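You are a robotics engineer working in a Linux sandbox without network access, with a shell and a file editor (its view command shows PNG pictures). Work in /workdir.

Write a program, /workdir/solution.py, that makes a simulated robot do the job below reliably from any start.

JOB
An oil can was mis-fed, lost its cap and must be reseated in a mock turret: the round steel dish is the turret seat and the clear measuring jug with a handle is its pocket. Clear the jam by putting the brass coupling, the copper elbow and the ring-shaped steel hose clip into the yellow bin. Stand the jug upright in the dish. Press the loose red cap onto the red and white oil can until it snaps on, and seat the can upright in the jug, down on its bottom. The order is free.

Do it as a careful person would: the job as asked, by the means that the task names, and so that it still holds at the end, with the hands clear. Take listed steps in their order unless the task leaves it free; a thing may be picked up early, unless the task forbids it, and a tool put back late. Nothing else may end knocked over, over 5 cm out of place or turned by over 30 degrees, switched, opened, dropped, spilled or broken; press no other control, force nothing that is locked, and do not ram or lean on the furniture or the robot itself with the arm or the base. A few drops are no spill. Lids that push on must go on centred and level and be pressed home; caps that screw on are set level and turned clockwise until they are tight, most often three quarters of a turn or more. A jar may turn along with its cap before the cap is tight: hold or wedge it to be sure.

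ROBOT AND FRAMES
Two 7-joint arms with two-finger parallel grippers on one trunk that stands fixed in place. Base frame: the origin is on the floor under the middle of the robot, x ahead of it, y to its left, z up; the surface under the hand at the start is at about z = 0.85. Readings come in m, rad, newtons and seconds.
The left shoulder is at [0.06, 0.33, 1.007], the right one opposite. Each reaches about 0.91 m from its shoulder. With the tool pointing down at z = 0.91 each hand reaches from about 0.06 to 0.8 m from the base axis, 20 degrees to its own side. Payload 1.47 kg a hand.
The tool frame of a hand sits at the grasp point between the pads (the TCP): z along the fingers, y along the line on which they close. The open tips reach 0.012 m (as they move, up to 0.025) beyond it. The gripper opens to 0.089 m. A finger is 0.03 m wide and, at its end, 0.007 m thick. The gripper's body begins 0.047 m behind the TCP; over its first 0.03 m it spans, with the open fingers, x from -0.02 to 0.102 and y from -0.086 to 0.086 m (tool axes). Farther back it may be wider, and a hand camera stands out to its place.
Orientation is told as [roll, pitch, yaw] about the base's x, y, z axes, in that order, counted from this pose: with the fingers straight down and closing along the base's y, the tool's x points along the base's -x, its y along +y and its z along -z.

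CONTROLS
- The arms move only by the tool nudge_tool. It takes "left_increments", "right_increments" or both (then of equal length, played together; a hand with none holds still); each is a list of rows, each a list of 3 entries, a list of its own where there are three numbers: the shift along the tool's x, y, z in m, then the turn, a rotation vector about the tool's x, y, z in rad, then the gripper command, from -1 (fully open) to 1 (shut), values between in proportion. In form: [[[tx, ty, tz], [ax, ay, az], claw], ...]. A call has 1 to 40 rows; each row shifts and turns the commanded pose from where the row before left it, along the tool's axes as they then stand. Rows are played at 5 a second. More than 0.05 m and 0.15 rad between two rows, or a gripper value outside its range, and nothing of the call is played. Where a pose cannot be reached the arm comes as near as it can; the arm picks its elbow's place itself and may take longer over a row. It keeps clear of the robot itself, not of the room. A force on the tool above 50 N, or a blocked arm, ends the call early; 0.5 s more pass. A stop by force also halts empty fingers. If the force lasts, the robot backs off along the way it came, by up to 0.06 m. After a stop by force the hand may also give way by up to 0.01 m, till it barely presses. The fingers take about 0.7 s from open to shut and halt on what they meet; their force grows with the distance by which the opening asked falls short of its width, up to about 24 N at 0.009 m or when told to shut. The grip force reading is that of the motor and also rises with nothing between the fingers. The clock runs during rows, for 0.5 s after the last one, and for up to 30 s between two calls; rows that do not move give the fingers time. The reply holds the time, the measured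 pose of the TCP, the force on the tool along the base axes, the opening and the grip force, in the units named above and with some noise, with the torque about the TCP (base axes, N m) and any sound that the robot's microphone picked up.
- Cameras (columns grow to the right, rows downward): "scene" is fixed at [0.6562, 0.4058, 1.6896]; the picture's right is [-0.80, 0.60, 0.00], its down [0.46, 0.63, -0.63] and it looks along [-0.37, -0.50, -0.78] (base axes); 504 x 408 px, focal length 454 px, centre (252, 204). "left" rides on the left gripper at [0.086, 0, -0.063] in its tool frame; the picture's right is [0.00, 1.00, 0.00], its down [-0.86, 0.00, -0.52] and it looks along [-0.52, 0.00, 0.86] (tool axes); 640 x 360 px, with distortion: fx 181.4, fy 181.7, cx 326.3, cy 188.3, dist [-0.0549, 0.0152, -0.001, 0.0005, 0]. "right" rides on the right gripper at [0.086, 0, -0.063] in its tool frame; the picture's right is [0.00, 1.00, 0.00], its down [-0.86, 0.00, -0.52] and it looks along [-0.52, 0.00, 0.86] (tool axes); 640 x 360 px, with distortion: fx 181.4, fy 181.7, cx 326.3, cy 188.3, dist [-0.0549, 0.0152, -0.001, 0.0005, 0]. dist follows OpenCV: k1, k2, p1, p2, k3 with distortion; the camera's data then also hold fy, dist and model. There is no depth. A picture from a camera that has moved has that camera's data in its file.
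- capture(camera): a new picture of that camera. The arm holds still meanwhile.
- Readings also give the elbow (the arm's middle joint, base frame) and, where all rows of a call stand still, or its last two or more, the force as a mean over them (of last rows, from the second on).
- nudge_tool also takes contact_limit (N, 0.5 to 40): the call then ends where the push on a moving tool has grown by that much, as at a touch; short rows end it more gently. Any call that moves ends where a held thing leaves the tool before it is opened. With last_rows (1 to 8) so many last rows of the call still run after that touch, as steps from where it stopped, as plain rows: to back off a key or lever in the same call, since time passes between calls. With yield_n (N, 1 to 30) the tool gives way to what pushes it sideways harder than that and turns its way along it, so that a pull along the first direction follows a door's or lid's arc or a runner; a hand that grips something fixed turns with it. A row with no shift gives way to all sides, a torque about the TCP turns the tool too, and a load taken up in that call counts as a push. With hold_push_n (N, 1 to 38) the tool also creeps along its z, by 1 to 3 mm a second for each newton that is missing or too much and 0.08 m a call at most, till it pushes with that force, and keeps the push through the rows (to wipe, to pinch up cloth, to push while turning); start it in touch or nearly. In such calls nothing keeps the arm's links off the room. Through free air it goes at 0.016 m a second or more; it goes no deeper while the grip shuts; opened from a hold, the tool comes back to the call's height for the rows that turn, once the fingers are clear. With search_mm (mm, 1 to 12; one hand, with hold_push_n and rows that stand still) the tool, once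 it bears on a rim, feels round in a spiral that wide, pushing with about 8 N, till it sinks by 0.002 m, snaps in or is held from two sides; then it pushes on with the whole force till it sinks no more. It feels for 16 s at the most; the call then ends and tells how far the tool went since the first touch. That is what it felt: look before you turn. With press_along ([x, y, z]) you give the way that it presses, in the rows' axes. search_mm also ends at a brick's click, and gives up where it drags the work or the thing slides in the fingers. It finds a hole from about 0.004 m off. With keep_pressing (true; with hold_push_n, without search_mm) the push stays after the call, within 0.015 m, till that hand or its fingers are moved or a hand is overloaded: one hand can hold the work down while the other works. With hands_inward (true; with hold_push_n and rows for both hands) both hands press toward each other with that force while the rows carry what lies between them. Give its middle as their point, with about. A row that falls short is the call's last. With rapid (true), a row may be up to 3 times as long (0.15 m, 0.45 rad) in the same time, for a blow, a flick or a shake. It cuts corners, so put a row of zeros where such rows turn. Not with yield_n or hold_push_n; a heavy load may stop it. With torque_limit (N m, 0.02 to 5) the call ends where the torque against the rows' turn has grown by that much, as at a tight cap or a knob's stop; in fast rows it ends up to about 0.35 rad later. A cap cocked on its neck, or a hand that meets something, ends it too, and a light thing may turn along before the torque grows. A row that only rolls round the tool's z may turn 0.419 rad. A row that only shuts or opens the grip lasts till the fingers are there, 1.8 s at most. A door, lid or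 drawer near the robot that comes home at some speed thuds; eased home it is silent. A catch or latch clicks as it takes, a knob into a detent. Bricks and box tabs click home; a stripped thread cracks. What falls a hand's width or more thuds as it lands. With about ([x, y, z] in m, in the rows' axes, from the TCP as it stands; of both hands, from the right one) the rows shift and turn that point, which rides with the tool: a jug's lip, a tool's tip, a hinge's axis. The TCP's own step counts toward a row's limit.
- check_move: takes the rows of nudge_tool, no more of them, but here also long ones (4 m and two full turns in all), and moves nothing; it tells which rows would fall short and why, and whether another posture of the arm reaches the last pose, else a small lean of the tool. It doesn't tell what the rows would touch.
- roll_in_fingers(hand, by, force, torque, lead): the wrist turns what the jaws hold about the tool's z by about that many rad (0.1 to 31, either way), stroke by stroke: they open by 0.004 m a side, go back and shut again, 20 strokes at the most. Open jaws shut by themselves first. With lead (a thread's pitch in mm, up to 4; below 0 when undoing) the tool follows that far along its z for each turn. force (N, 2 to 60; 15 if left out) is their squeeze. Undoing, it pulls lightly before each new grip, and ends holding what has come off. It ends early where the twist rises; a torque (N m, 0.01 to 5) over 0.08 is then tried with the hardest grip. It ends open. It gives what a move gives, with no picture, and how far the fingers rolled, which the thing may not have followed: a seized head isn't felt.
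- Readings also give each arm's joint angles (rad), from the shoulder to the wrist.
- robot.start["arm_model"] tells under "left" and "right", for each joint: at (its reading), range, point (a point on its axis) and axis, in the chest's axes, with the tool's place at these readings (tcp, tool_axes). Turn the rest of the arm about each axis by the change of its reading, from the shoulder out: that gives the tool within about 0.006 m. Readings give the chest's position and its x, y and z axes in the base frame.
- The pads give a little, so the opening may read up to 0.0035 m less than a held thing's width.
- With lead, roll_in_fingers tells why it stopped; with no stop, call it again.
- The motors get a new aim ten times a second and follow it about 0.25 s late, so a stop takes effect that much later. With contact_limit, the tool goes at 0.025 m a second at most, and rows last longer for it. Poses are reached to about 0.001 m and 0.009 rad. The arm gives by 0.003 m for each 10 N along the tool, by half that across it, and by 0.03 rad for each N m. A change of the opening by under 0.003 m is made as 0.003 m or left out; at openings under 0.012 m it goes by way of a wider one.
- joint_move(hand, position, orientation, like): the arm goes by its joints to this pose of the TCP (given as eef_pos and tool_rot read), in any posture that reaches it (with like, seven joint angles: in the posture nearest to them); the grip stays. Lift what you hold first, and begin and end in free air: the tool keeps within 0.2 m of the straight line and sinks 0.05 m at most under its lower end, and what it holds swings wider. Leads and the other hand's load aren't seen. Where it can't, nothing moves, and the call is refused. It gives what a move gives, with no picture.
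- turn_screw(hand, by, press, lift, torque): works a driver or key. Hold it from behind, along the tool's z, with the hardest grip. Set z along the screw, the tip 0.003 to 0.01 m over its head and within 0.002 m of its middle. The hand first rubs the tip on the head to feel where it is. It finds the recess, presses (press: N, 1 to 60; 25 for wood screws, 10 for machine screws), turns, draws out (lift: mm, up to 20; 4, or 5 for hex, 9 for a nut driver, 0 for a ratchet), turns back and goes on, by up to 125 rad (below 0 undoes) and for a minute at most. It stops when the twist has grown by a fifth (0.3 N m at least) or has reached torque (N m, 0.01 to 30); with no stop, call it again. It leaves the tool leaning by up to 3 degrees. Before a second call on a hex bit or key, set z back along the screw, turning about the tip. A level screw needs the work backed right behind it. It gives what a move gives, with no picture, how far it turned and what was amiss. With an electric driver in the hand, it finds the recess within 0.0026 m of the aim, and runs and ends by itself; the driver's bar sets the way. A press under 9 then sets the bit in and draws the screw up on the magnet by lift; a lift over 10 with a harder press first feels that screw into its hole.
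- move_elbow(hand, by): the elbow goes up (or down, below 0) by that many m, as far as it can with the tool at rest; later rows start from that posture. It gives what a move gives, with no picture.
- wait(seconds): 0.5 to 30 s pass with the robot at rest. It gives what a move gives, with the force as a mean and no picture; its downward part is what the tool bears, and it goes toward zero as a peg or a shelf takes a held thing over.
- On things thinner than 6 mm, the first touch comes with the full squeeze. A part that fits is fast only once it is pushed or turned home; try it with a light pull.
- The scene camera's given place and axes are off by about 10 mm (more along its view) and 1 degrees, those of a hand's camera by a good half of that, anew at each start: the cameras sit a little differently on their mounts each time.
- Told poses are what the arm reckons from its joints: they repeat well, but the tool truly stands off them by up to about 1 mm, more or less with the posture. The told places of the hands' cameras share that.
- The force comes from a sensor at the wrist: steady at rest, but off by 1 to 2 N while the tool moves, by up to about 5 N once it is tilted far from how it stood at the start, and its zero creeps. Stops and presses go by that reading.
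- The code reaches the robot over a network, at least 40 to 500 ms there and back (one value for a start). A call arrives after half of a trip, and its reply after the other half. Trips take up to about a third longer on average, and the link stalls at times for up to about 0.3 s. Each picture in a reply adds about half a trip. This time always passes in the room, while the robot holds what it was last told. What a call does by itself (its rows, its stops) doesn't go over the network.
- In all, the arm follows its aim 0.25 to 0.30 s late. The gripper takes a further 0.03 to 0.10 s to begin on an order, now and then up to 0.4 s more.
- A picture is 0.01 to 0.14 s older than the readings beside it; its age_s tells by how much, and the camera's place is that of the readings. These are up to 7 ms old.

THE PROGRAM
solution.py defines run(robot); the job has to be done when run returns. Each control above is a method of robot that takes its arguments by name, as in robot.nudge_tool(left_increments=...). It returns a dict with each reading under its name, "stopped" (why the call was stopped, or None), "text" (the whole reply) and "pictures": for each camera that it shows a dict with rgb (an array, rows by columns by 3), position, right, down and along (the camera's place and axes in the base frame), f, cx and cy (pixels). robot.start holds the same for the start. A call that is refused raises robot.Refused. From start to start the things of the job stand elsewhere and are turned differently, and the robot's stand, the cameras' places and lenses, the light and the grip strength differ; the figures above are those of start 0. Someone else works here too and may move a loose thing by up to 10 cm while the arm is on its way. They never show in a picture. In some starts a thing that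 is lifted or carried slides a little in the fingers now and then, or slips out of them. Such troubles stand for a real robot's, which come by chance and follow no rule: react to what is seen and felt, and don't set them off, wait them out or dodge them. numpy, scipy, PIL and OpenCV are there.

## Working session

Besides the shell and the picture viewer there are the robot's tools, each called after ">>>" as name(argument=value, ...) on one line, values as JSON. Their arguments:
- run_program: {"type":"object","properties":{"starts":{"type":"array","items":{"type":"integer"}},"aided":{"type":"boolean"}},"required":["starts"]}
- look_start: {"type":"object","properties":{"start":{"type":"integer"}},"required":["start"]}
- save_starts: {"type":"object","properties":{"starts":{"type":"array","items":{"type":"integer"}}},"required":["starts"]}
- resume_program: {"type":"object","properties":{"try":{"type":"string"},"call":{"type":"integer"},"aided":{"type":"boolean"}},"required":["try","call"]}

Start 0 reads:
time: 0.0
left_eef_pos: [0.3196, -0.0218, 1.2141]
left_tool_rot: [0.0, 0.0, 0.0]
left_force: [0.0, 0.0, 0.0]
left_moment: [0.0, 0.0, 0.0]
left_width: 0.0888
left_gripper_force: 0.0
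left_joint angles: [0.859, -0.012, 0.075, 1.332, 0.002, 1.822, -2.208]
left_elbow: [0.0888, 0.2909, 1.301]
right_eef_pos: [0.3226, -0.3319, 1.2063]
right_tool_rot: [0.002, 0.0, 0.0]
right_force: [0.0, 0.0, 0.0]
right_moment: [0.0, 0.0, 0.0]
right_width: 0.0888
right_gripper_force: 0.1
right_joint angles: [1.363, -0.897, -0.555, 1.815, -0.494, 2.087, -2.407]
right_elbow: [0.0459, -0.533, 1.224]
chest position: [-0.0001, 0.0001, 1.007]
chest axes: [[1.0, 0.0, 0.0], [0.0, 1.0, 0.0], [0.0, 0.0, 1.0]]
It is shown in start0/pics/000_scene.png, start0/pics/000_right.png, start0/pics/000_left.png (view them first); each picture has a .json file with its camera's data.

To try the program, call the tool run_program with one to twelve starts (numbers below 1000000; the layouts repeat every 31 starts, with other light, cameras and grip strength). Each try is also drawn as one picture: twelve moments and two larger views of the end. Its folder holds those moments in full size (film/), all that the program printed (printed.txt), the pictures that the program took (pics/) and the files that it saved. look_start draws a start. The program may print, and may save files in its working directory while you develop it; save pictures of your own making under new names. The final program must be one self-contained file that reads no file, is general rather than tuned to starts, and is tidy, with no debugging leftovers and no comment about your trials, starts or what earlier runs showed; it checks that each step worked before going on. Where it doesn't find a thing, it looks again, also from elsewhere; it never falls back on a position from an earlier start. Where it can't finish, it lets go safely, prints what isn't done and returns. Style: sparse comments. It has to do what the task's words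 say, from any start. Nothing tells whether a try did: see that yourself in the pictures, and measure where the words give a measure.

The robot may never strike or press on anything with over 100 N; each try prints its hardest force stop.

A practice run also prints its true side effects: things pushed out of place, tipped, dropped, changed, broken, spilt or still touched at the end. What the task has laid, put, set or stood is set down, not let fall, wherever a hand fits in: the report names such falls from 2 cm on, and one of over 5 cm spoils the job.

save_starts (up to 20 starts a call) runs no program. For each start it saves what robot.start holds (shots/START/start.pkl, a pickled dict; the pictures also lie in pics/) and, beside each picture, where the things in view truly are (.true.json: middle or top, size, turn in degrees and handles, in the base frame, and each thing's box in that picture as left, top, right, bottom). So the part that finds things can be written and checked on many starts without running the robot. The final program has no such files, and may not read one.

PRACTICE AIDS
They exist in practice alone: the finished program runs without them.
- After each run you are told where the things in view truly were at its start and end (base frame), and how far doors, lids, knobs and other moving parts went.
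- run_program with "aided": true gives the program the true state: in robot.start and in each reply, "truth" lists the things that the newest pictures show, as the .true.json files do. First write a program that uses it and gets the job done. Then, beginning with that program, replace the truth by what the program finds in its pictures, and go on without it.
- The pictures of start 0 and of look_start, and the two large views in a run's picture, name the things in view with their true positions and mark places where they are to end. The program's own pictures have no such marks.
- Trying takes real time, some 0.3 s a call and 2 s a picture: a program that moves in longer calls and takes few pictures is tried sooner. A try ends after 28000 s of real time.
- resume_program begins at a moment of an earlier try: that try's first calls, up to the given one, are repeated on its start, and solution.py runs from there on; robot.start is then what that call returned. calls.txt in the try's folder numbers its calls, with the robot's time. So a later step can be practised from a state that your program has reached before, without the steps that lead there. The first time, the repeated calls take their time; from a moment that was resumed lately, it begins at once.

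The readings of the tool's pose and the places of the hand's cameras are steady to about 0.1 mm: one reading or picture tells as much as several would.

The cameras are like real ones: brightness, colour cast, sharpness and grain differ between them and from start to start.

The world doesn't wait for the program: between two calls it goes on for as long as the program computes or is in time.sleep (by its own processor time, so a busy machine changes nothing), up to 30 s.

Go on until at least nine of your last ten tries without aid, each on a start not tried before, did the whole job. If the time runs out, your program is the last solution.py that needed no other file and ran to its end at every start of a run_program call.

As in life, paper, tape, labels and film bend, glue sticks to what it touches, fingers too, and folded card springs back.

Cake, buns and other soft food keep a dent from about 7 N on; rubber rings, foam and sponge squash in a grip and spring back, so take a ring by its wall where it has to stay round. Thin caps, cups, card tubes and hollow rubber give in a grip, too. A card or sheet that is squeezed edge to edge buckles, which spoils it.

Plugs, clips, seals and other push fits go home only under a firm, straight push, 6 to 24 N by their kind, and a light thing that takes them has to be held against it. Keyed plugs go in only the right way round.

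```bash
cd /workdir; ls -laR . | head -50; cat start0/pics/*.json; nproc; free -g; python3 -V; pip list 2>/dev/null
```

```text
.:
total 16
drwxr-xr-x  4 agent agent 4096 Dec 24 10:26 .
drwxr-xr-x 22 root  root  4096 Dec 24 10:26 ..
drwxr-xr-x  2 agent agent 4096 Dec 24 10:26 pics
drwxr-xr-x  3 agent agent 4096 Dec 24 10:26 start0

./pics:
total 8
drwxr-xr-x 2 agent agent 4096 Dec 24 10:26 .
drwxr-xr-x 4 agent agent 4096 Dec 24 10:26 ..

./start0:
total 12
drwxr-xr-x 3 agent agent 4096 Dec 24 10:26 .
drwxr-xr-x 4 agent agent 4096 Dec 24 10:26 ..
drwxr-xr-x 2 agent agent 4096 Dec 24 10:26 pics

./start0/pics:
total 892
drwxr-xr-x 2 agent agent   4096 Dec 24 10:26 .
drwxr-xr-x 3 agent agent   4096 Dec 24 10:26 ..
-rw-r--r-- 1 agent agent    271 Jan  1  1970 000_left.json
-rw-r--r-- 1 agent agent 323337 Jan  1  1970 000_left.png
-rw-r--r-- 1 agent agent    275 Jan  1  1970 000_right.json
-rw-r--r-- 1 agent agent 274215 Jan  1  1970 000_right.png
-rw-r--r-- 1 agent agent    198 Jan  1  1970 000_scene.json
-rw-r--r-- 1 agent agent 291882 Jan  1  1970 000_scene.png
{"position": [0.2332, -0.0219, 1.2778], "right": [-0.002, 1.0, -0.0012], "down": [0.8562, 0.0024, 0.5165], "along": [0.5165, 0.0, -0.8562], "f": 181.4, "cx": 326.3, "cy": 188.3, "fy": 181.7, "dist": [-0.0549, 0.0152, -0.001, 0.0005, 0], "model": "radial", "age_s": 0.045}{"position": [0.2366, -0.3317, 1.2686], "right": [-0.0017, 1.0, -0.0002], "down": [0.8562, 0.0016, 0.5166], "along": [0.5166, 0.0007, -0.8562], "f": 181.4, "cx": 326.3, "cy": 188.3, "fy": 181.7, "dist": [-0.0549, 0.0152, -0.001, 0.0005, 0], "model": "radial", "age_s": 0.019}{"position": [0.6562, 0.4058, 1.6896], "right": [-0.8032, 0.5957, 0.0], "down": [0.4644, 0.6262, -0.6263], "along": [-0.3731, -0.5031, -0.7796], "f": 453.5, "cx": 252.0, "cy": 204.0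, "age_s": 0.111}2
               total        used        free      shared  buff/cache   available
Mem:               3           0           3           0           0           3
Swap:              0           0           0
Python 3.13.15
```

View /workdir/start0/pics/000_scene.png

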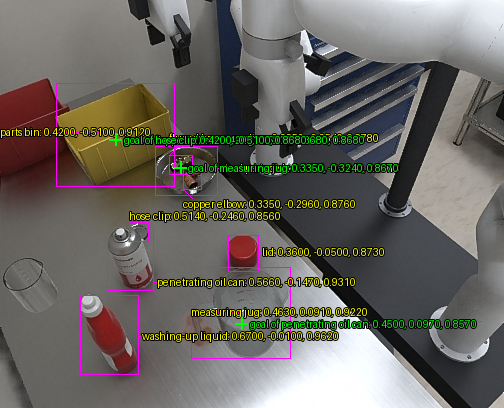

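View /workdir/start0/pics/000_right.png

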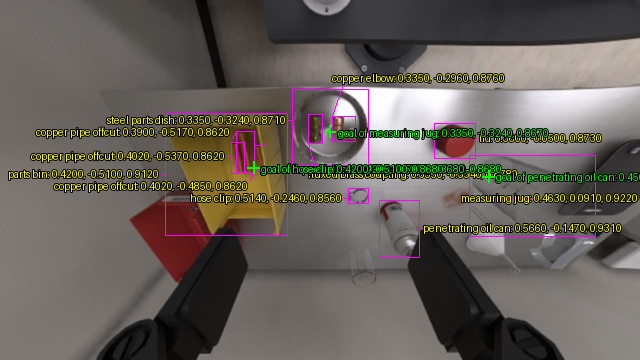

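View /workdir/start0/pics/000_left.png

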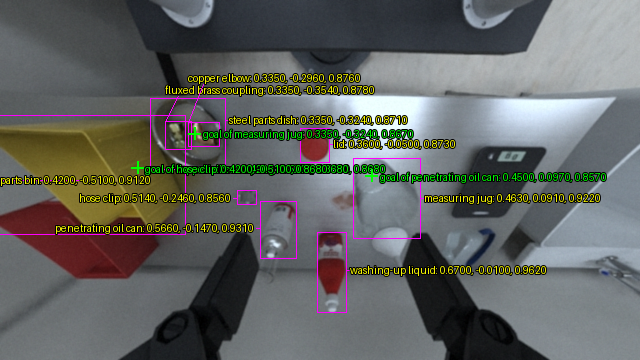

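>>> save_starts(starts=[0,1,2,3,4,5,6,7,8,9,10,11,12,13,14,15,16,17,18,19])

```text
shots/0: start.pkl, pics/000_scene.true.json, pics/000_right.true.json, pics/000_left.true.json
shots/1: start.pkl, pics/000_scene.true.json, pics/000_right.true.json, pics/000_left.true.json
shots/2: start.pkl, pics/000_scene.true.json, pics/000_right.true.json, pics/000_left.true.json
shots/3: start.pkl, pics/000_scene.true.json, pics/000_right.true.json, pics/000_left.true.json
shots/4: start.pkl, pics/000_scene.true.json, pics/000_right.true.json, pics/000_left.true.json
shots/5: start.pkl, pics/000_scene.true.json, pics/000_right.true.json, pics/000_left.true.json
shots/6: start.pkl, pics/000_scene.true.json, pics/000_right.true.json, pics/000_left.true.json
shots/7: start.pkl, pics/000_scene.true.json, pics/000_right.true.json, pics/000_left.true.json
shots/8: start.pkl, pics/000_scene.true.json, pics/000_right.true.json, pics/000_left.true.json
shots/9: start.pkl, pics/000_scene.true.json, pics/000_right.true.json, pics/000_left.true.json
shots/10: start.pkl, pics/000_scene.true.json, pics/000_right.true.json, pics/000_left.true.json
shots/11: start.pkl, pics/000_scene.true.json, pics/000_right.true.json, pics/000_left.true.json
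shots/12: start.pkl, pics/000_scene.true.json, pics/000_right.true.json, pics/000_left.true.json
shots/13: start.pkl, pics/000_scene.true.json, pics/000_right.true.json, pics/000_left.true.json
shots/14: start.pkl, pics/000_scene.true.json, pics/000_right.true.json, pics/000_left.true.json
shots/15: start.pkl, pics/000_scene.true.json, pics/000_right.true.json, pics/000_left.true.json
shots/16: start.pkl, pics/000_scene.true.json, pics/000_right.true.json, pics/000_left.true.json
shots/17: start.pkl, pics/000_scene.true.json, pics/000_right.true.json, pics/000_left.true.json
shots/18: start.pkl, pics/000_scene.true.json, pics/000_right.true.json, pics/000_left.true.json
shots/19: start.pkl, pics/000_scene.true.json, pics/000_right.true.json, pics/000_left.true.json
```

```bash
cd /workdir; ls -R shots | head -40; python3 -c "
import numpy, scipy, PIL, cv2
print(numpy.__version__, scipy.__version__, PIL.__version__, cv2.__version__)"; python3 -c "import sklearn" ; python3 -c "import torch"; python3 -c "import matplotlib"; which gcc g++ cc
```

```text
shots:
0
1
10
11
12
13
14
15
16
17
18
19
2
3
4
5
6
7
8
9

shots/0:
pics
start.pkl

shots/0/pics:
000_left.json
000_left.png
000_left.true.json
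000_right.json
000_right.png
000_right.true.json
000_scene.json
000_scene.png
000_scene.true.json

shots/1:
pics
start.pkl
2.3.5 1.16.1 12.3.0 4.12.0Traceback (most recent call last):
  File "<string>", line 1, in <module>
    import sklearn
ModuleNotFoundError: No module named 'sklearn'
Traceback (most recent call last):
  File "<string>", line 1, in <module>
    import torch
ModuleNotFoundError: No module named 'torch'
Traceback (most recent call last):
  File "<string>", line 1, in <module>
    import matplotlib
ModuleNotFoundError: No module named 'matplotlib'
which: no gcc in (/usr/local/sbin:/usr/local/bin:/usr/sbin:/usr/bin:/sbin:/bin)
which: no g++ in (/usr/local/sbin:/usr/local/bin:/usr/sbin:/usr/bin:/sbin:/bin)
which: no cc in (/usr/local/sbin:/usr/local/bin:/usr/sbin:/usr/bin:/sbin:/bin)
```

```bash
cd /workdir; cat shots/0/pics/*.true.json; python3 -c "
import pickle
d=pickle.load(open('shots/0/start.pkl','rb'))
for k,v in d.items():
    if k!='pictures': print(k,':',v)
for k,v in d['pictures'].items(): print(k,{a:(b if a!='rgb' else b.shape) for a,b in v.items()})
"
```

```text
{"time_s": 0.0, "things": [{"name": "fluxed brass coupling", "centre": [0.335, -0.354, 0.878], "size": [0.052, 0.031, 0.027], "yaw": -1.0, "tilt": 0, "foot_top_z": [0.864, 0.891], "box": [165, 121, 191, 149]}, {"name": "parts bin", "centre": [0.42, -0.51, 0.912], "size": [0.15, 0.235, 0.125], "yaw": 90.0, "tilt": 0, "foot_top_z": [0.85, 0.975], "handles": [[0.534, -0.51, 0.915]], "box": [-24, 115, 185, 234]}, {"name": "copper elbow", "centre": [0.335, -0.296, 0.876], "size": [0.048, 0.048, 0.025], "yaw": -1.0, "tilt": 0, "foot_top_z": [0.864, 0.889], "box": [188, 122, 219, 146]}, {"name": "hose clip", "centre": [0.514, -0.246, 0.856], "size": [0.042, 0.049, 0.012], "yaw": -6.0, "tilt":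 0, "foot_top_z": [0.85, 0.862], "box": [237, 190, 256, 204]}, {"name": "measuring jug", "centre": [0.463, 0.091, 0.922], "size": [0.173, 0.12, 0.145], "yaw": -24.0, "tilt": 0, "foot_top_z": [0.85, 0.995], "handles": [[0.537, 0.058, 0.93]], "box": [353, 158, 420, 238]}, {"name": "steel parts dish", "centre": [0.335, -0.324, 0.871], "size": [0.15, 0.146, 0.042], "yaw": -1.0, "tilt": 0, "foot_top_z": [0.85, 0.892], "box": [150, 98, 225, 169]}, {"name": "penetrating oil can", "centre": [0.566, -0.147, 0.931], "size": [0.066, 0.066, 0.162], "yaw": 155.0, "tilt": 0, "foot_top_z": [0.85, 1.011], "box": [260, 201, 296, 258]}, {"name": "lid", "centre": [0.36, -0.05, 0.873], "size": [0.066, 0.066, 0.046], "yaw": 0.0, "tilt": 0, "foot_top_z": [0.85, 0.895], "box": [300, 128, 329, 162]}, {"name": "copper pipe offcut", "centre": [0.402, -0.485, 0.862], "size": [0.055, 0.016, 0.016], "yaw": 3.0, "tilt": 15, "foot_top_z": [0.852, 0.872]}, {"name": "copper pipe offcut", "centre": [0.39, -0.517, 0.862], "size": [0.095, 0.016, 0.016], "yaw": 0.0, "tilt": 59, "foot_top_z": [0.851, 0.873]}, {"name": "copper pipe offcut", "centre": [0.402, -0.537, 0.862], "size": [0.07, 0.016, 0.016], "yaw": -3.0, "tilt": 15, "foot_top_z": [0.852, 0.872]}, {"name": "washing-up liquid", "centre": [0.67, -0.01, 0.962], "size": [0.078, 0.05, 0.225], "yaw": -90.0, "tilt": 0, "foot_top_z": [0.85, 1.075], "box": [317, 232, 346, 312]}]}{"time_s": 0.0, "things": [{"name": "fluxed brass coupling", "centre": [0.335, -0.354, 0.878], "size": [0.052, 0.031, 0.027], "yaw": -1.0, "tilt": 0, "foot_top_z": [0.864, 0.891], "box": [308, 114, 322, 143]}, {"name": "parts bin", "centre": [0.42, -0.51, 0.912], "size": [0.15, 0.235, 0.125], "yaw": 90.0, "tilt": 0, "foot_top_z": [0.85, 0.975], "handles": [[0.534, -0.51, 0.915]], "box":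 [165, 113, 287, 235]}, {"name": "copper elbow", "centre": [0.335, -0.296, 0.876], "size": [0.048, 0.048, 0.025], "yaw": -1.0, "tilt": 0, "foot_top_z": [0.864, 0.889], "box": [332, 116, 355, 141]}, {"name": "hose clip", "centre": [0.514, -0.246, 0.856], "size": [0.042, 0.049, 0.012], "yaw": -6.0, "tilt": 0, "foot_top_z": [0.85, 0.862], "box": [348, 188, 368, 203]}, {"name": "measuring jug", "centre": [0.463, 0.091, 0.922], "size": [0.173, 0.12, 0.145], "yaw": -24.0, "tilt": 0, "foot_top_z": [0.85, 0.995], "handles": [[0.537, 0.058, 0.93]], "box": [469, 155, 595, 236]}, {"name": "steel parts dish", "centre": [0.335, -0.324, 0.871], "size": [0.15, 0.146, 0.042], "yaw": -1.0, "tilt": 0, "foot_top_z": [0.85, 0.892], "box": [292, 89, 368, 165]}, {"name": "penetrating oil can", "centre": [0.566, -0.147, 0.931], "size": [0.066, 0.066, 0.162], "yaw": 155.0, "tilt": 0, "foot_top_z": [0.85, 1.011], "box": [379, 200, 419, 257]}, {"name": "lid", "centre": [0.36, -0.05, 0.873], "size": [0.066, 0.066, 0.046], "yaw": 0.0, "tilt": 0, "foot_top_z": [0.85, 0.895], "box": [434, 123, 475, 158]}, {"name": "copper pipe offcut", "centre": [0.402, -0.485, 0.862], "size": [0.055, 0.016, 0.016], "yaw": 3.0, "tilt": 15, "foot_top_z": [0.852, 0.872], "box": [254, 145, 265, 170]}, {"name": "copper pipe offcut", "centre": [0.39, -0.517, 0.862], "size": [0.095, 0.016, 0.016], "yaw": 0.0, "tilt": 59, "foot_top_z": [0.851, 0.873], "box": [236, 131, 254, 173]}, {"name": "copper pipe offcut", "centre": [0.402, -0.537, 0.862], "size": [0.07, 0.016, 0.016], "yaw": -3.0, "tilt": 15, "foot_top_z": [0.852, 0.872], "box": [231, 142, 244, 173]}, {"name": "washing-up liquid", "centre": [0.67, -0.01, 0.962], "size": [0.078, 0.05, 0.225], "yaw": -90.0, "tilt": 0, "foot_top_z": [0.85, 1.075]}]}{"time_s": 0.0, "things":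 [{"name": "fluxed brass coupling", "centre": [0.335, -0.354, 0.878], "size": [0.052, 0.031, 0.027], "yaw": -1.0, "tilt": 0, "foot_top_z": [0.864, 0.891], "box": [169, 155, 192, 174]}, {"name": "parts bin", "centre": [0.42, -0.51, 0.912], "size": [0.15, 0.235, 0.125], "yaw": 90.0, "tilt": 0, "foot_top_z": [0.85, 0.975], "handles": [[0.534, -0.51, 0.915]], "box": [56, 83, 174, 186]}, {"name": "copper elbow", "centre": [0.335, -0.296, 0.876], "size": [0.048, 0.048, 0.025], "yaw": -1.0, "tilt": 0, "foot_top_z": [0.864, 0.889], "box": [183, 167, 201, 189]}, {"name": "hose clip", "centre": [0.514, -0.246, 0.856], "size": [0.042, 0.049, 0.012], "yaw": -6.0, "tilt": 0, "foot_top_z": [0.85, 0.862], "box": [129, 222, 148, 241]}, {"name": "measuring jug", "centre": [0.463, 0.091, 0.922], "size": [0.173, 0.12, 0.145], "yaw": -24.0, "tilt": 0, "foot_top_z": [0.85, 0.995], "handles": [[0.537, 0.058, 0.93]], "box": [191, 267, 290, 358]}, {"name": "steel parts dish", "centre": [0.335, -0.324, 0.871], "size": [0.15, 0.146, 0.042], "yaw": -1.0, "tilt": 0, "foot_top_z": [0.85, 0.892], "box": [155, 146, 217, 195]}, {"name": "penetrating oil can", "centre": [0.566, -0.147, 0.931], "size": [0.066, 0.066, 0.162], "yaw": 155.0, "tilt": 0, "foot_top_z": [0.85, 1.011], "box": [107, 227, 153, 290]}, {"name": "lid", "centre": [0.36, -0.05, 0.873], "size": [0.066, 0.066, 0.046], "yaw": 0.0, "tilt": 0, "foot_top_z": [0.85, 0.895], "box": [228, 235, 258, 271]}, {"name": "copper pipe offcut", "centre": [0.402, -0.485, 0.862], "size": [0.055, 0.016, 0.016], "yaw": 3.0, "tilt": 15, "foot_top_z": [0.852, 0.872]}, {"name": "copper pipe offcut", "centre": [0.39, -0.517, 0.862], "size": [0.095, 0.016, 0.016], "yaw": 0.0, "tilt": 59, "foot_top_z": [0.851, 0.873]}, {"name": "copper pipe offcut", "centre": [0.402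, -0.537, 0.862], "size": [0.07, 0.016, 0.016], "yaw": -3.0, "tilt": 15, "foot_top_z": [0.852, 0.872]}, {"name": "washing-up liquid", "centre": [0.67, -0.01, 0.962], "size": [0.078, 0.05, 0.225], "yaw": -90.0, "tilt": 0, "foot_top_z": [0.85, 1.075], "box": [80, 295, 138, 374]}]}stopped : None
text : time: 0.0
left_eef_pos: [0.3196, -0.0218, 1.2141]
left_tool_rot: [0.0, 0.0, 0.0]
left_force: [0.0, 0.0, 0.0]
left_moment: [0.0, 0.0, 0.0]
left_width: 0.0888
left_gripper_force: 0.0
left_joint angles: [0.859, -0.012, 0.075, 1.332, 0.002, 1.822, -2.208]
left_elbow: [0.0888, 0.2909, 1.301]
right_eef_pos: [0.3226, -0.3319, 1.2063]
right_tool_rot: [0.002, 0.0, 0.0]
right_force: [0.0, 0.0, 0.0]
right_moment: [0.0, 0.0, 0.0]
right_width: 0.0888
right_gripper_force: 0.1
right_joint angles: [1.363, -0.897, -0.555, 1.815, -0.494, 2.087, -2.407]
right_elbow: [0.0459, -0.533, 1.224]
chest position: [-0.0001, 0.0001, 1.007]
chest axes: [[1.0, 0.0, 0.0], [0.0, 1.0, 0.0], [0.0, 0.0, 1.0]]
time : 0.0
left_eef_pos : [0.3196, -0.0218, 1.2141]
left_tool_rot : [0.0, 0.0, 0.0]
left_force : [0.0, 0.0, 0.0]
left_moment : [0.0, 0.0, 0.0]
left_width : 0.0888
left_gripper_force : 0.0
left_joint angles : [0.859, -0.012, 0.075, 1.332, 0.002, 1.822, -2.208]
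left_elbow : [0.0888, 0.2909, 1.301]
right_eef_pos : [0.3226, -0.3319, 1.2063]
right_tool_rot : [0.002, 0.0, 0.0]
right_force : [0.0, 0.0, 0.0]
right_moment : [0.0, 0.0, 0.0]
right_width : 0.0888
right_gripper_force : 0.1
right_joint angles : [1.363, -0.897, -0.555, 1.815, -0.494, 2.087, -2.407]
right_elbow : [0.0459, -0.533, 1.224]
chest position : [-0.0001, 0.0001, 1.007]
chest axes : [[1.0, 0.0, 0.0], [0.0, 1.0, 0.0], [0.0, 0.0, 1.0]]
arm_model : {'left': {'at': [0.85818, -0.01239, 0.07557, 1.33169, 0.00087, 1.82247, -2.20732], 'range': [[-3.05433, 3.05433], [-2.02458, 2.05949], [-3.05433, 3.05433], [-0.05236, 3.15905], [-3.05433, 3.05433], [-1.65806, 3.10669], [-3.05433, 3.05433]], 'point': [[0.06, 0.33, 0.0], [0.06, 0.33, 0.0], [0.0576, 0.3327, 0.293], [0.0889, 0.2905, 0.2936], [0.2746, 0.0393, 0.4539], [0.2746, 0.0393, 0.4539], [0.3198, -0.0218, 0.3569]], 'axis': [[0.0, 0.0, -1.0], [0.7567, 0.6538, 0.0], [0.0081, -0.0093, -0.9999], [0.8039, 0.5948, 0.0009], [-0.5759, 0.7787, -0.2489], [0.804, 0.5946, 0.0], [0.0, -0.0001, 1.0]], 'slides': [False, False, False, False, False, False, False], 'tcp': [0.3198, -0.0218, 0.2071], 'tool_axes': [[-1.0, -0.0002, 0.0], [-0.0002, 1.0, 0.0001], [0.0, 0.0001, -1.0]]}, 'right': {'at': [1.3638, -0.89797, -0.55536, 1.81497, -0.49323, 2.08689, -2.40663], 'range': [[-3.05433, 3.05433], [-2.02458, 2.05949], [-3.05433, 3.05433], [-0.05236, 3.15905], [-3.05433, 3.05433], [-1.65806, 3.10669], [-3.05433, 3.05433]], 'point': [[0.06, -0.33, 0.0], [0.06, -0.33, 0.0], [0.0129, -0.5542, 0.1826], [0.0457, -0.5327, 0.2175], [0.2663, -0.383, 0.4461], [0.2663, -0.383, 0.4461], [0.3227, -0.3319, 0.3491]], 'axis': [[0.0, 0.0, 1.0], [-0.9787, 0.2055, 0.0], [-0.1607, -0.7653, 0.6233], [-0.7641, 0.4962, 0.4123], [0.6451, 0.5828, 0.4942], [-0.6707, 0.7418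, 0.0008], [0.0, 0.001, -1.0]], 'slides': [False, False, False, False, False, False, False], 'tcp': [0.3227, -0.3318, 0.1993], 'tool_axes': [[-1.0, 0.0, 0.0], [0.0, 1.0, 0.001], [0.0, 0.001, -1.0]]}}
scene {'position': array([0.6562, 0.4058, 1.6896]), 'right': array([-0.8032,  0.5957,  0.    ]), 'down': array([ 0.4644,  0.6262, -0.6263]), 'along': array([-0.3731, -0.5031, -0.7796]), 'f': 453.5, 'cx': 252.0, 'cy': 204.0, 'age_s': 0.111, 'rgb': (408, 504, 3)}
right {'position': array([ 0.2366, -0.3317,  1.2686]), 'right': array([-1.7e-03,  1.0e+00, -2.0e-04]), 'down': array([0.8562, 0.0016, 0.5166]), 'along': array([ 5.166e-01,  7.000e-04, -8.562e-01]), 'f': 181.4, 'cx': 326.3, 'cy': 188.3, 'fy': 181.7, 'dist': array([-0.0549,  0.0152, -0.001 ,  0.0005,  0.    ]), 'model': 'radial', 'age_s': 0.019, 'rgb': (360, 640, 3)}
left {'position': array([ 0.2332, -0.0219,  1.2778]), 'right': array([-0.002 ,  1.    , -0.0012]), 'down': array([0.8562, 0.0024, 0.5165]), 'along': array([ 0.5165,  0.    , -0.8562]), 'f': 181.4, 'cx': 326.3, 'cy': 188.3, 'fy': 181.7, 'dist': array([-0.0549,  0.0152, -0.001 ,  0.0005,  0.    ]), 'model': 'radial', 'age_s': 0.045, 'rgb': (360, 640, 3)}
```

View /workdir/shots/0/pics/000_scene.png

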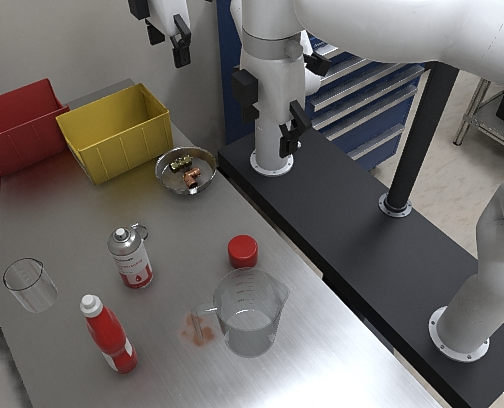

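>>> save_starts(starts=[20,21,22,23,24,25,26,27,28,29,30,31,32,33,34,35,36,37,38,39])

```text
shots/20: start.pkl, pics/000_scene.true.json, pics/000_right.true.json, pics/000_left.true.json
shots/21: start.pkl, pics/000_scene.true.json, pics/000_right.true.json, pics/000_left.true.json
shots/22: start.pkl, pics/000_scene.true.json, pics/000_right.true.json, pics/000_left.true.json
shots/23: start.pkl, pics/000_scene.true.json, pics/000_right.true.json, pics/000_left.true.json
shots/24: start.pkl, pics/000_scene.true.json, pics/000_right.true.json, pics/000_left.true.json
shots/25: start.pkl, pics/000_scene.true.json, pics/000_right.true.json, pics/000_left.true.json
start 26: the simulator could not run this start; take another
shots/27: start.pkl, pics/000_scene.true.json, pics/000_right.true.json, pics/000_left.true.json
shots/28: start.pkl, pics/000_scene.true.json, pics/000_right.true.json, pics/000_left.true.json
shots/29: start.pkl, pics/000_scene.true.json, pics/000_right.true.json, pics/000_left.true.json
shots/30: start.pkl, pics/000_scene.true.json, pics/000_right.true.json, pics/000_left.true.json
shots/31: start.pkl, pics/000_scene.true.json, pics/000_right.true.json, pics/000_left.true.json
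shots/32: start.pkl, pics/000_scene.true.json, pics/000_right.true.json, pics/000_left.true.json
shots/33: start.pkl, pics/000_scene.true.json, pics/000_right.true.json, pics/000_left.true.json
shots/34: start.pkl, pics/000_scene.true.json, pics/000_right.true.json, pics/000_left.true.json
shots/35: start.pkl, pics/000_scene.true.json, pics/000_right.true.json, pics/000_left.true.json
shots/36: start.pkl, pics/000_scene.true.json, pics/000_right.true.json, pics/000_left.true.json
shots/37: start.pkl, pics/000_scene.true.json, pics/000_right.true.json, pics/000_left.true.json
shots/38: start.pkl, pics/000_scene.true.json, pics/000_right.true.json, pics/000_left.true.json
shots/39: start.pkl, pics/000_scene.true.json, pics/000_right.true.json, pics/000_left.true.json
```

```bash
cd /workdir; mkdir -p dev; cat > dev/tab.py <<'E'
import json,glob,pickle,sys
def truth(s):
    T={}
    for c in ('scene','left','right'):
        try: d=json.load(open(f'/workdir/shots/{s}/pics/000_{c}.true.json'))
        except Exception: continue
        for t in d['things']:
            T.setdefault(t['name'],t)
    return T
if __name__=='__main__':
  for s in range(40):
    T=truth(s)
    d=pickle.load(open(f'/workdir/shots/{s}/start.pkl','rb'))
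    print('==',s,'L',d['left_eef_pos'],d['left_tool_rot'],'R',d['right_eef_pos'],'chest',d['chest position'],'cam',d['pictures']['scene']['position'])
    for n,t in T.items():
        if 'offcut' in n: continue
        print('   ',n,t['centre'],t['size'],t['yaw'],t['tilt'],t['foot_top_z'],t.get('handles',''))
E
python3 dev/tab.py | head -150
```

```text
== 0 L [0.3196, -0.0218, 1.2141] [0.0, 0.0, 0.0] R [0.3226, -0.3319, 1.2063] chest [-0.0001, 0.0001, 1.007] cam [0.6562 0.4058 1.6896]
    fluxed brass coupling [0.335, -0.354, 0.878] [0.052, 0.031, 0.027] -1.0 0 [0.864, 0.891] 
    parts bin [0.42, -0.51, 0.912] [0.15, 0.235, 0.125] 90.0 0 [0.85, 0.975] [[0.534, -0.51, 0.915]]
    copper elbow [0.335, -0.296, 0.876] [0.048, 0.048, 0.025] -1.0 0 [0.864, 0.889] 
    hose clip [0.514, -0.246, 0.856] [0.042, 0.049, 0.012] -6.0 0 [0.85, 0.862] 
    measuring jug [0.463, 0.091, 0.922] [0.173, 0.12, 0.145] -24.0 0 [0.85, 0.995] [[0.537, 0.058, 0.93]]
    steel parts dish [0.335, -0.324, 0.871] [0.15, 0.146, 0.042] -1.0 0 [0.85, 0.892] 
    penetrating oil can [0.566, -0.147, 0.931] [0.066, 0.066, 0.162] 155.0 0 [0.85, 1.011] 
    lid [0.36, -0.05, 0.873] [0.066, 0.066, 0.046] 0.0 0 [0.85, 0.895] 
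    washing-up liquid [0.67, -0.01, 0.962] [0.078, 0.05, 0.225] -90.0 0 [0.85, 1.075] 
== 1 L [0.3088, 0.0844, 1.2935] [0.0, 0.0, 0.0] R [0.4172, -0.2801, 1.2158] chest [0.0001, -0.0001, 1.007] cam [-0.0208 -0.4994  1.8138]
    fluxed brass coupling [0.327, -0.151, 0.878] [0.052, 0.031, 0.027] 0.0 0 [0.864, 0.891] 
    parts bin [0.302, -0.349, 0.912] [0.15, 0.235, 0.125] -175.0 0 [0.85, 0.975] [[0.293, -0.235, 0.915]]
    copper elbow [0.327, -0.093, 0.876] [0.048, 0.048, 0.025] 0.0 0 [0.864, 0.889] 
    hose clip [0.551, -0.244, 0.856] [0.042, 0.049, 0.012] -145.0 0 [0.85, 0.862] 
    measuring jug [0.32, 0.159, 0.922] [0.173, 0.12, 0.145] 10.0 0 [0.85, 0.995] [[0.399, 0.173, 0.93]]
    steel parts dish [0.327, -0.121, 0.871] [0.15, 0.146, 0.042] 0.0 0 [0.85, 0.892] 
    penetrating oil can [0.483, 0.129, 0.931] [0.066, 0.066, 0.162] -79.0 0 [0.85, 1.011] 
    lid [0.31, 0.0, 0.873] [0.066, 0.066, 0.046] 0.0 0 [0.85, 0.895] 
    washer [0.567, -0.499, 0.855] [0.024, 0.024, 0.003] 0.0 0 [0.854, 0.857] 
== 2 L [0.3193, -0.0297, 1.1864] [-0.002, 0.0, 0.0] R [0.3282, -0.3795, 1.231] chest [0.0002, 0.0001, 1.007] cam [ 0.6329 -0.6313  1.838 ]
    fluxed brass coupling [0.364, -0.281, 0.878] [0.052, 0.031, 0.027] 91.0 0 [0.864, 0.891] 
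    parts bin [0.352, -0.49, 0.912] [0.15, 0.235, 0.125] 90.0 0 [0.85, 0.975] [[0.466, -0.49, 0.915]]
    copper elbow [0.306, -0.283, 0.876] [0.048, 0.048, 0.025] 91.0 0 [0.864, 0.889] 
    hose clip [0.489, -0.331, 0.856] [0.042, 0.049, 0.012] -87.0 0 [0.85, 0.862] 
    measuring jug [0.332, 0.14, 0.922] [0.173, 0.12, 0.145] 7.0 0 [0.85, 0.995] [[0.412, 0.15, 0.93]]
    steel parts dish [0.334, -0.282, 0.871] [0.15, 0.146, 0.042] 91.0 0 [0.85, 0.892] 
    penetrating oil can [0.525, -0.246, 0.931] [0.066, 0.066, 0.162] -88.0 0 [0.85, 1.011] 
    lid [0.36, -0.1, 0.873] [0.066, 0.066, 0.046] 0.0 0 [0.85, 0.895] 
    washing-up liquid [0.67, -0.06, 0.962] [0.078, 0.05, 0.225] -90.0 0 [0.85, 1.075] 
== 3 L [0.4595, 0.0522, 1.2571] [-0.002, -0.002, -0.002] R [0.3192, -0.2266, 1.2814] chest [0.0001, -0.0, 1.007] cam [0.6422 0.5768 1.5668]
    fluxed brass coupling [0.457, -0.201, 0.878] [0.052, 0.031, 0.027] -167.0 0 [0.864, 0.891] 
    parts bin [0.467, -0.44, 0.912] [0.15, 0.235, 0.125] 90.0 0 [0.85, 0.975] [[0.581, -0.44, 0.915]]
    copper elbow [0.47, -0.257, 0.876] [0.048, 0.048, 0.025] -167.0 0 [0.864, 0.889] 
    hose clip [0.636, -0.182, 0.856] [0.042, 0.049, 0.012] 161.0 0 [0.85, 0.862] 
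    measuring jug [0.446, 0.118, 0.922] [0.173, 0.12, 0.145] -105.0 0 [0.85, 0.995] [[0.425, 0.04, 0.93]]
    steel parts dish [0.464, -0.23, 0.871] [0.15, 0.146, 0.042] -167.0 0 [0.85, 0.892] 
    penetrating oil can [0.512, -0.04, 0.931] [0.066, 0.066, 0.162] 82.0 0 [0.85, 1.011] 
    washing-up liquid [0.67, -0.01, 0.962] [0.078, 0.05, 0.225] -90.0 0 [0.85, 1.075] 
    lid [0.36, -0.05, 0.873] [0.066, 0.066, 0.046] 0.0 0 [0.85, 0.895] 
== 4 L [0.3198, -0.0085, 1.2461] [0.002, 0.001, -0.003] R [0.2563, -0.2968, 1.2893] chest [-0.0, 0.0001, 1.0068] cam [ 0.5044 -0.764   1.7517]
    fluxed brass coupling [0.381, -0.285, 0.878] [0.052, 0.031, 0.027] -19.0 0 [0.864, 0.891] 
    parts bin [0.419, -0.49, 0.912] [0.15, 0.235, 0.125] 90.0 0 [0.85, 0.975] [[0.533, -0.49, 0.915]]
    copper elbow [0.4, -0.23, 0.876] [0.048, 0.048, 0.025] -19.0 0 [0.864, 0.889] 
    hose clip [0.574, -0.257, 0.856] [0.042, 0.049, 0.012] -168.0 0 [0.85, 0.862] 
    measuring jug [0.456, 0.108, 0.922] [0.173, 0.12, 0.145] -63.0 0 [0.85, 0.995] [[0.492, 0.036, 0.93]]
    steel parts dish [0.391, -0.257, 0.871] [0.15, 0.146, 0.042] -19.0 0 [0.85, 0.892] 
    penetrating oil can [0.54, -0.178, 0.931] [0.066, 0.066, 0.162] 99.0 0 [0.85, 1.011] 
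    lid [0.41, -0.1, 0.873] [0.066, 0.066, 0.046] 0.0 0 [0.85, 0.895] 
== 5 L [0.3198, -0.0123, 1.1855] [0.002, 0.002, 0.0] R [0.2852, -0.2675, 1.3058] chest [0.0001, -0.0002, 1.0069] cam [0.5002 0.5683 1.6542]
    fluxed brass coupling [0.38, -0.3, 0.878] [0.052, 0.031, 0.027] 166.0 0 [0.864, 0.891] 
    parts bin [0.374, -0.572, 0.912] [0.15, 0.235, 0.125] 15.0 0 [0.85, 0.975] [[0.404, -0.682, 0.915]]
    copper elbow [0.366, -0.356, 0.876] [0.048, 0.048, 0.025] 166.0 0 [0.864, 0.889] 
    hose clip [0.58, -0.352, 0.856] [0.042, 0.049, 0.012] 126.0 0 [0.85, 0.862] 
    measuring jug [0.388, 0.141, 0.922] [0.173, 0.12, 0.145] 132.0 0 [0.85, 0.995] [[0.335, 0.201, 0.93]]
    steel parts dish [0.373, -0.329, 0.871] [0.15, 0.146, 0.042] 166.0 0 [0.85, 0.892] 
    penetrating oil can [0.49, -0.09, 0.931] [0.066, 0.066, 0.162] 58.0 0 [0.85, 1.011] 
    lid [0.36, -0.1, 0.873] [0.066, 0.066, 0.046] 0.0 0 [0.85, 0.895] 
    washing-up liquid [0.67, -0.06, 0.962] [0.078, 0.05, 0.225] -90.0 0 [0.85, 1.075] 
== 6 L [0.3202, -0.0194, 1.2341] [0.0, 0.0, 0.004] R [0.287, -0.2649, 1.3019] chest [0.0001, -0.0001, 1.0071] cam [0.718  0.7016 2.    ]
    fluxed brass coupling [0.364, -0.291, 0.878] [0.052, 0.031, 0.027] 140.0 0 [0.864, 0.891] 
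    parts bin [0.376, -0.555, 0.912] [0.15, 0.235, 0.125] -175.0 0 [0.85, 0.975] [[0.366, -0.441, 0.915]]
    copper elbow [0.327, -0.335, 0.876] [0.048, 0.048, 0.025] 140.0 0 [0.864, 0.889] 
    hose clip [0.525, -0.412, 0.856] [0.042, 0.049, 0.012] -94.0 0 [0.85, 0.862] 
    measuring jug [0.406, 0.16, 0.922] [0.173, 0.12, 0.145] -115.0 0 [0.85, 0.995] [[0.372, 0.087, 0.93]]
    steel parts dish [0.345, -0.314, 0.871] [0.15, 0.146, 0.042] 140.0 0 [0.85, 0.892] 
    penetrating oil can [0.545, -0.162, 0.931] [0.066, 0.066, 0.162] -141.0 0 [0.85, 1.011] 
    lid [0.36, -0.05, 0.873] [0.066, 0.066, 0.046] 0.0 0 [0.85, 0.895] 
== 7 L [0.4615, 0.0345, 1.2275] [0.002, 0.0, -0.002] R [0.3087, -0.2405, 1.2866] chest [0.0, 0.0, 1.0071] cam [0.2944 0.6501 1.5961]
    fluxed brass coupling [0.417, -0.232, 0.878] [0.052, 0.031, 0.027] 110.0 0 [0.864, 0.891] 
    parts bin [0.47, -0.447, 0.912] [0.15, 0.235, 0.125] 90.0 0 [0.85, 0.975] [[0.584, -0.447, 0.915]]
    copper elbow [0.363, -0.252, 0.876] [0.048, 0.048, 0.025] 110.0 0 [0.864, 0.889] 
    hose clip [0.6, -0.282, 0.856] [0.042, 0.049, 0.012] 49.0 0 [0.85, 0.862] 
    measuring jug [0.405, 0.211, 0.922] [0.173, 0.12, 0.145] 176.0 0 [0.85, 0.995] [[0.325, 0.216, 0.93]]
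    steel parts dish [0.389, -0.242, 0.871] [0.15, 0.146, 0.042] 110.0 0 [0.85, 0.892] 
    penetrating oil can [0.585, -0.079, 0.931] [0.066, 0.066, 0.162] -68.0 0 [0.85, 1.011] 
    lid [0.41, -0.1, 0.873] [0.066, 0.066, 0.046] 0.0 0 [0.85, 0.895] 
    washing-up liquid [0.72, -0.06, 0.962] [0.078, 0.05, 0.225] -90.0 0 [0.85, 1.075] 
    funnel [0.74, 0.14, 0.912] [0.135, 0.115, 0.125] 30.0 0 [0.85, 0.975] 
== 8 L [0.3204, 0.0043, 1.1861] [0.002, -0.002, 0.0] R [0.2925, -0.2605, 1.2422] chest [-0.0, 0.0001, 1.0069] cam [0.5878 0.3862 1.7603]
    fluxed brass coupling [0.403, -0.327, 0.878] [0.052, 0.031, 0.027] -1.0 0 [0.864, 0.891] 
    parts bin [0.35, -0.59, 0.912] [0.15, 0.235, 0.125] 165.0 0 [0.85, 0.975] [[0.381, -0.48, 0.915]]
    copper elbow [0.403, -0.269, 0.876] [0.048, 0.048, 0.025] -1.0 0 [0.864, 0.889] 
    hose clip [0.583, -0.397, 0.856] [0.042, 0.049, 0.012] -75.0 0 [0.85, 0.862] 
    measuring jug [0.474, 0.102, 0.922] [0.173, 0.12, 0.145] 99.0 0 [0.85, 0.995] [[0.462, 0.182, 0.93]]
    steel parts dish [0.403, -0.297, 0.871] [0.15, 0.146, 0.042] -1.0 0 [0.85, 0.892] 
    penetrating oil can [0.587, -0.049, 0.931] [0.066, 0.066, 0.162] 168.0 0 [0.85, 1.011] 
    lid [0.36, -0.05, 0.873] [0.066, 0.066, 0.046] 0.0 0 [0.85, 0.895] 
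    washing-up liquid [0.67, -0.01, 0.962] [0.078, 0.05, 0.225] -90.0 0 [0.85, 1.075] 
== 9 L [0.4981, 0.048, 1.2169] [0.0, 0.0, 0.0] R [0.3093, -0.2403, 1.2838] chest [-0.0001, 0.0, 1.0069] cam [ 0.5672 -0.6112  1.8032]
    fluxed brass coupling [0.354, -0.215, 0.878] [0.052, 0.031, 0.027] 158.0 0 [0.864, 0.891] 
    parts bin [0.42, -0.43, 0.912] [0.15, 0.235, 0.125] 90.0 0 [0.85, 0.975] [[0.534, -0.43, 0.915]]
    copper elbow [0.333, -0.269, 0.876] [0.048, 0.048, 0.025] 158.0 0 [0.864, 0.889] 
    hose clip [0.493, -0.209, 0.856] [0.042, 0.049, 0.012] -17.0 0 [0.85, 0.862] 
    measuring jug [0.351, 0.124, 0.922] [0.173, 0.12, 0.145] -96.0 0 [0.85, 0.995] [[0.343, 0.045, 0.93]]
    steel parts dish [0.343, -0.243, 0.871] [0.15, 0.146, 0.042] 158.0 0 [0.85, 0.892] 
    penetrating oil can [0.469, 0.012, 0.931] [0.066, 0.066, 0.162] -89.0 0 [0.85, 1.011] 
    washing-up liquid [0.67, -0.06, 0.962] [0.078, 0.05, 0.225] -90.0 0 [0.85, 1.075] 
    funnel [0.69, 0.14, 0.912] [0.135, 0.115, 0.125] 30.0 0 [0.85, 0.975] 
    lid [0.36, -0.1, 0.873] [0.066, 0.066, 0.046] 0.0 0 [0.85, 0.895] 
== 10 L [0.3181, -0.0364, 1.1861] [0.0, 0.0, 0.0] R [0.2753, -0.2781, 1.2899] chest [0.0001, -0.0001, 1.0071] cam [ 0.6402 -0.6899  1.8704]
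    fluxed brass coupling [0.319, -0.341, 0.878] [0.052, 0.031, 0.027] -151.0 0 [0.864, 0.891] 
    parts bin [0.306, -0.606, 0.912] [0.15, 0.235, 0.125] 94.0 0 [0.85, 0.975] [[0.42, -0.599, 0.915]]
    copper elbow [0.348, -0.391, 0.876] [0.048, 0.048, 0.025] -151.0 0 [0.864, 0.889] 
    hose clip [0.531, -0.472, 0.856] [0.042, 0.049, 0.012] 2.0 0 [0.85, 0.862] 
    measuring jug [0.44, 0.161, 0.922] [0.173, 0.12, 0.145] -79.0 0 [0.85, 0.995] [[0.455, 0.082, 0.93]]
    steel parts dish [0.334, -0.367, 0.871] [0.15, 0.146, 0.042] -151.0 0 [0.85, 0.892] 
    penetrating oil can [0.396, -0.042, 0.931] [0.066, 0.066, 0.162] 11.0 0 [0.85, 1.011] 
    lid [0.31, -0.05, 0.873] [0.066, 0.066, 0.046] 0.0 0 [0.85, 0.895] 
    washing-up liquid [0.62, -0.01, 0.962] [0.078, 0.05, 0.225] -90.0 0 [0.85, 1.075] 
== 11 L [0.3179, 0.0416, 1.3156] [0.0, 0.0, 0.0] R [0.3043, -0.2461, 1.2659] chest [0.0001, -0.0001, 1.007] cam [0.5334 0.8042 1.7918]
    fluxed brass coupling [0.317, -0.277, 0.878] [0.052, 0.031, 0.027] -14.0 0 [0.864, 0.891] 
    parts bin [0.371, -0.44, 0.912] [0.15, 0.235, 0.125] 90.0 0 [0.85, 0.975] [[0.485, -0.44, 0.915]]
    copper elbow [0.331, -0.221, 0.876] [0.048, 0.048, 0.025] -14.0 0 [0.864, 0.889] 
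    hose clip [0.537, -0.294, 0.856] [0.042, 0.049, 0.012] -63.0 0 [0.85, 0.862] 
    measuring jug [0.417, 0.094, 0.922] [0.173, 0.12, 0.145] 11.0 0 [0.85, 0.995] [[0.496, 0.109, 0.93]]
    steel parts dish [0.324, -0.248, 0.871] [0.15, 0.146, 0.042] -14.0 0 [0.85, 0.892] 
    penetrating oil can [0.462, -0.048, 0.931] [0.066, 0.066, 0.162] 100.0 0 [0.85, 1.011] 
    lid [0.36, -0.05, 0.873] [0.066, 0.066, 0.046] 0.0 0 [0.85, 0.895] 
== 12 L [0.3182, -0.0357, 1.1858] [0.0, 0.0, 0.0] R [0.3052, -0.3478, 1.209] chest [0.0001, -0.0001, 1.0069] cam [0.5134 0.5466 1.5693]
    fluxed brass coupling [0.432, -0.319, 0.878] [0.052, 0.031, 0.027] 107.0 0 [0.864, 0.891] 
    parts bin [0.393, -0.582, 0.912] [0.15, 0.235, 0.125] -26.0 0 [0.85, 0.975] [[0.343, -0.685, 0.915]]
    copper elbow [0.376, -0.336, 0.876] [0.048, 0.048, 0.025] 107.0 0 [0.864, 0.889] 
    hose clip [0.566, -0.348, 0.856] [0.042, 0.049, 0.012] 79.0 0 [0.85, 0.862] 
    measuring jug [0.51, 0.054, 0.922] [0.173, 0.12, 0.145] 14.0 0 [0.85, 0.995] [[0.588, 0.073, 0.93]]
    steel parts dish [0.403, -0.328, 0.871] [0.15, 0.146, 0.042] 107.0 0 [0.85, 0.892] 
    penetrating oil can [0.685, -0.432, 0.931] [0.066, 0.066, 0.162] -150.0 0 [0.85, 1.011] 
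    lid [0.41, -0.1, 0.873] [0.066, 0.066, 0.046] 0.0 0 [0.85, 0.895] 
== 13 L [0.3202, -0.0045, 1.2329] [0.002, 0.0, -0.002] R [0.2804, -0.2744, 1.2536] chest [0.0001, -0.0, 1.0069] cam [0.3145 0.6441 1.5118]
    fluxed brass coupling [0.334, -0.224, 0.878] [0.052, 0.031, 0.027] 16.0 0 [0.864, 0.891] 
    parts bin [0.367, -0.44, 0.912] [0.15, 0.235, 0.125] 90.0 0 [0.85, 0.975] [[0.481, -0.44, 0.915]]
    copper elbow [0.318, -0.168, 0.876] [0.048, 0.048, 0.025] 16.0 0 [0.864, 0.889] 
    hose clip [0.479, -0.264, 0.856] [0.042, 0.049, 0.012] 91.0 0 [0.85, 0.862] 
    measuring jug [0.373, 0.124, 0.922] [0.173, 0.12, 0.145] -49.0 0 [0.85, 0.995] [[0.426, 0.064, 0.93]]
    steel parts dish [0.326, -0.195, 0.871] [0.15, 0.146, 0.042] 16.0 0 [0.85, 0.892] 
    penetrating oil can [0.513, -0.177, 0.931] [0.066, 0.066, 0.162] 85.0 0 [0.85, 1.011] 
    lid [0.36, -0.05, 0.873] [0.066, 0.066, 0.046] 0.0 0 [0.85, 0.895] 
== 14 L [0.3912, 0.0266, 1.2828] [0.0, -0.002, 0.0] R [0.2889, -0.2653, 1.2427] chest [0.0001, -0.0001, 1.0069] cam [0.6158 0.5385 1.6319]
    fluxed brass coupling [0.587, -0.284, 0.878] [0.052, 0.031, 0.027] 52.0 0 [0.864, 0.891] 
    parts bin [0.57, -0.463, 0.912] [0.15, 0.235, 0.125] 90.0 0 [0.85, 0.975] [[0.684, -0.463, 0.915]]
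    copper elbow [0.541, -0.248, 0.876] [0.048, 0.048, 0.025] 52.0 0 [0.864, 0.889] 
    hose clip [0.753, -0.392, 0.856] [0.042, 0.049, 0.012] -114.0 0 [0.85, 0.862] 
    measuring jug [0.476, 0.066, 0.922] [0.173, 0.12, 0.145] -88.0 0 [0.85, 0.995] [[0.479, -0.014, 0.93]]
    steel parts dish [0.563, -0.265, 0.871] [0.15, 0.146, 0.042] 52.0 0 [0.85, 0.892] 
    penetrating oil can [0.708, -0.003, 0.931] [0.066, 0.066, 0.162] 69.0 0 [0.85, 1.011] 
    lid [0.51, -0.1, 0.873] [0.066, 0.066, 0.046] 0.0 0 [0.85, 0.895] 
== 15 L [0.4596, 0.0582, 1.2194] [-0.002, 0.002, 0.0] R [0.3152, -0.2325, 1.2128] chest [-0.0, 0.0, 1.0072] cam [ 0.6967 -0.6835  1.8633]
    fluxed brass coupling [0.361, -0.3, 0.878] [0.052, 0.031, 0.027] -17.0 0 [0.864, 0.891] 
    parts bin [0.377, -0.556, 0.912] [0.15, 0.235, 0.125] -170.0 0 [0.85, 0.975] [[0.358, -0.443, 0.915]]
    copper elbow [0.378, -0.244, 0.876] [0.048, 0.048, 0.025] -17.0 0 [0.864, 0.889] Traceback (most recent call last):
  File "/workdir/dev/tab.py", line 17, in <module>
    print('   ',n,t['centre'],t['size'],t['yaw'],t['tilt'],t['foot_top_z'],t.get('handles',''))
                              ~^^^^^^^^
KeyError: 'size'
```

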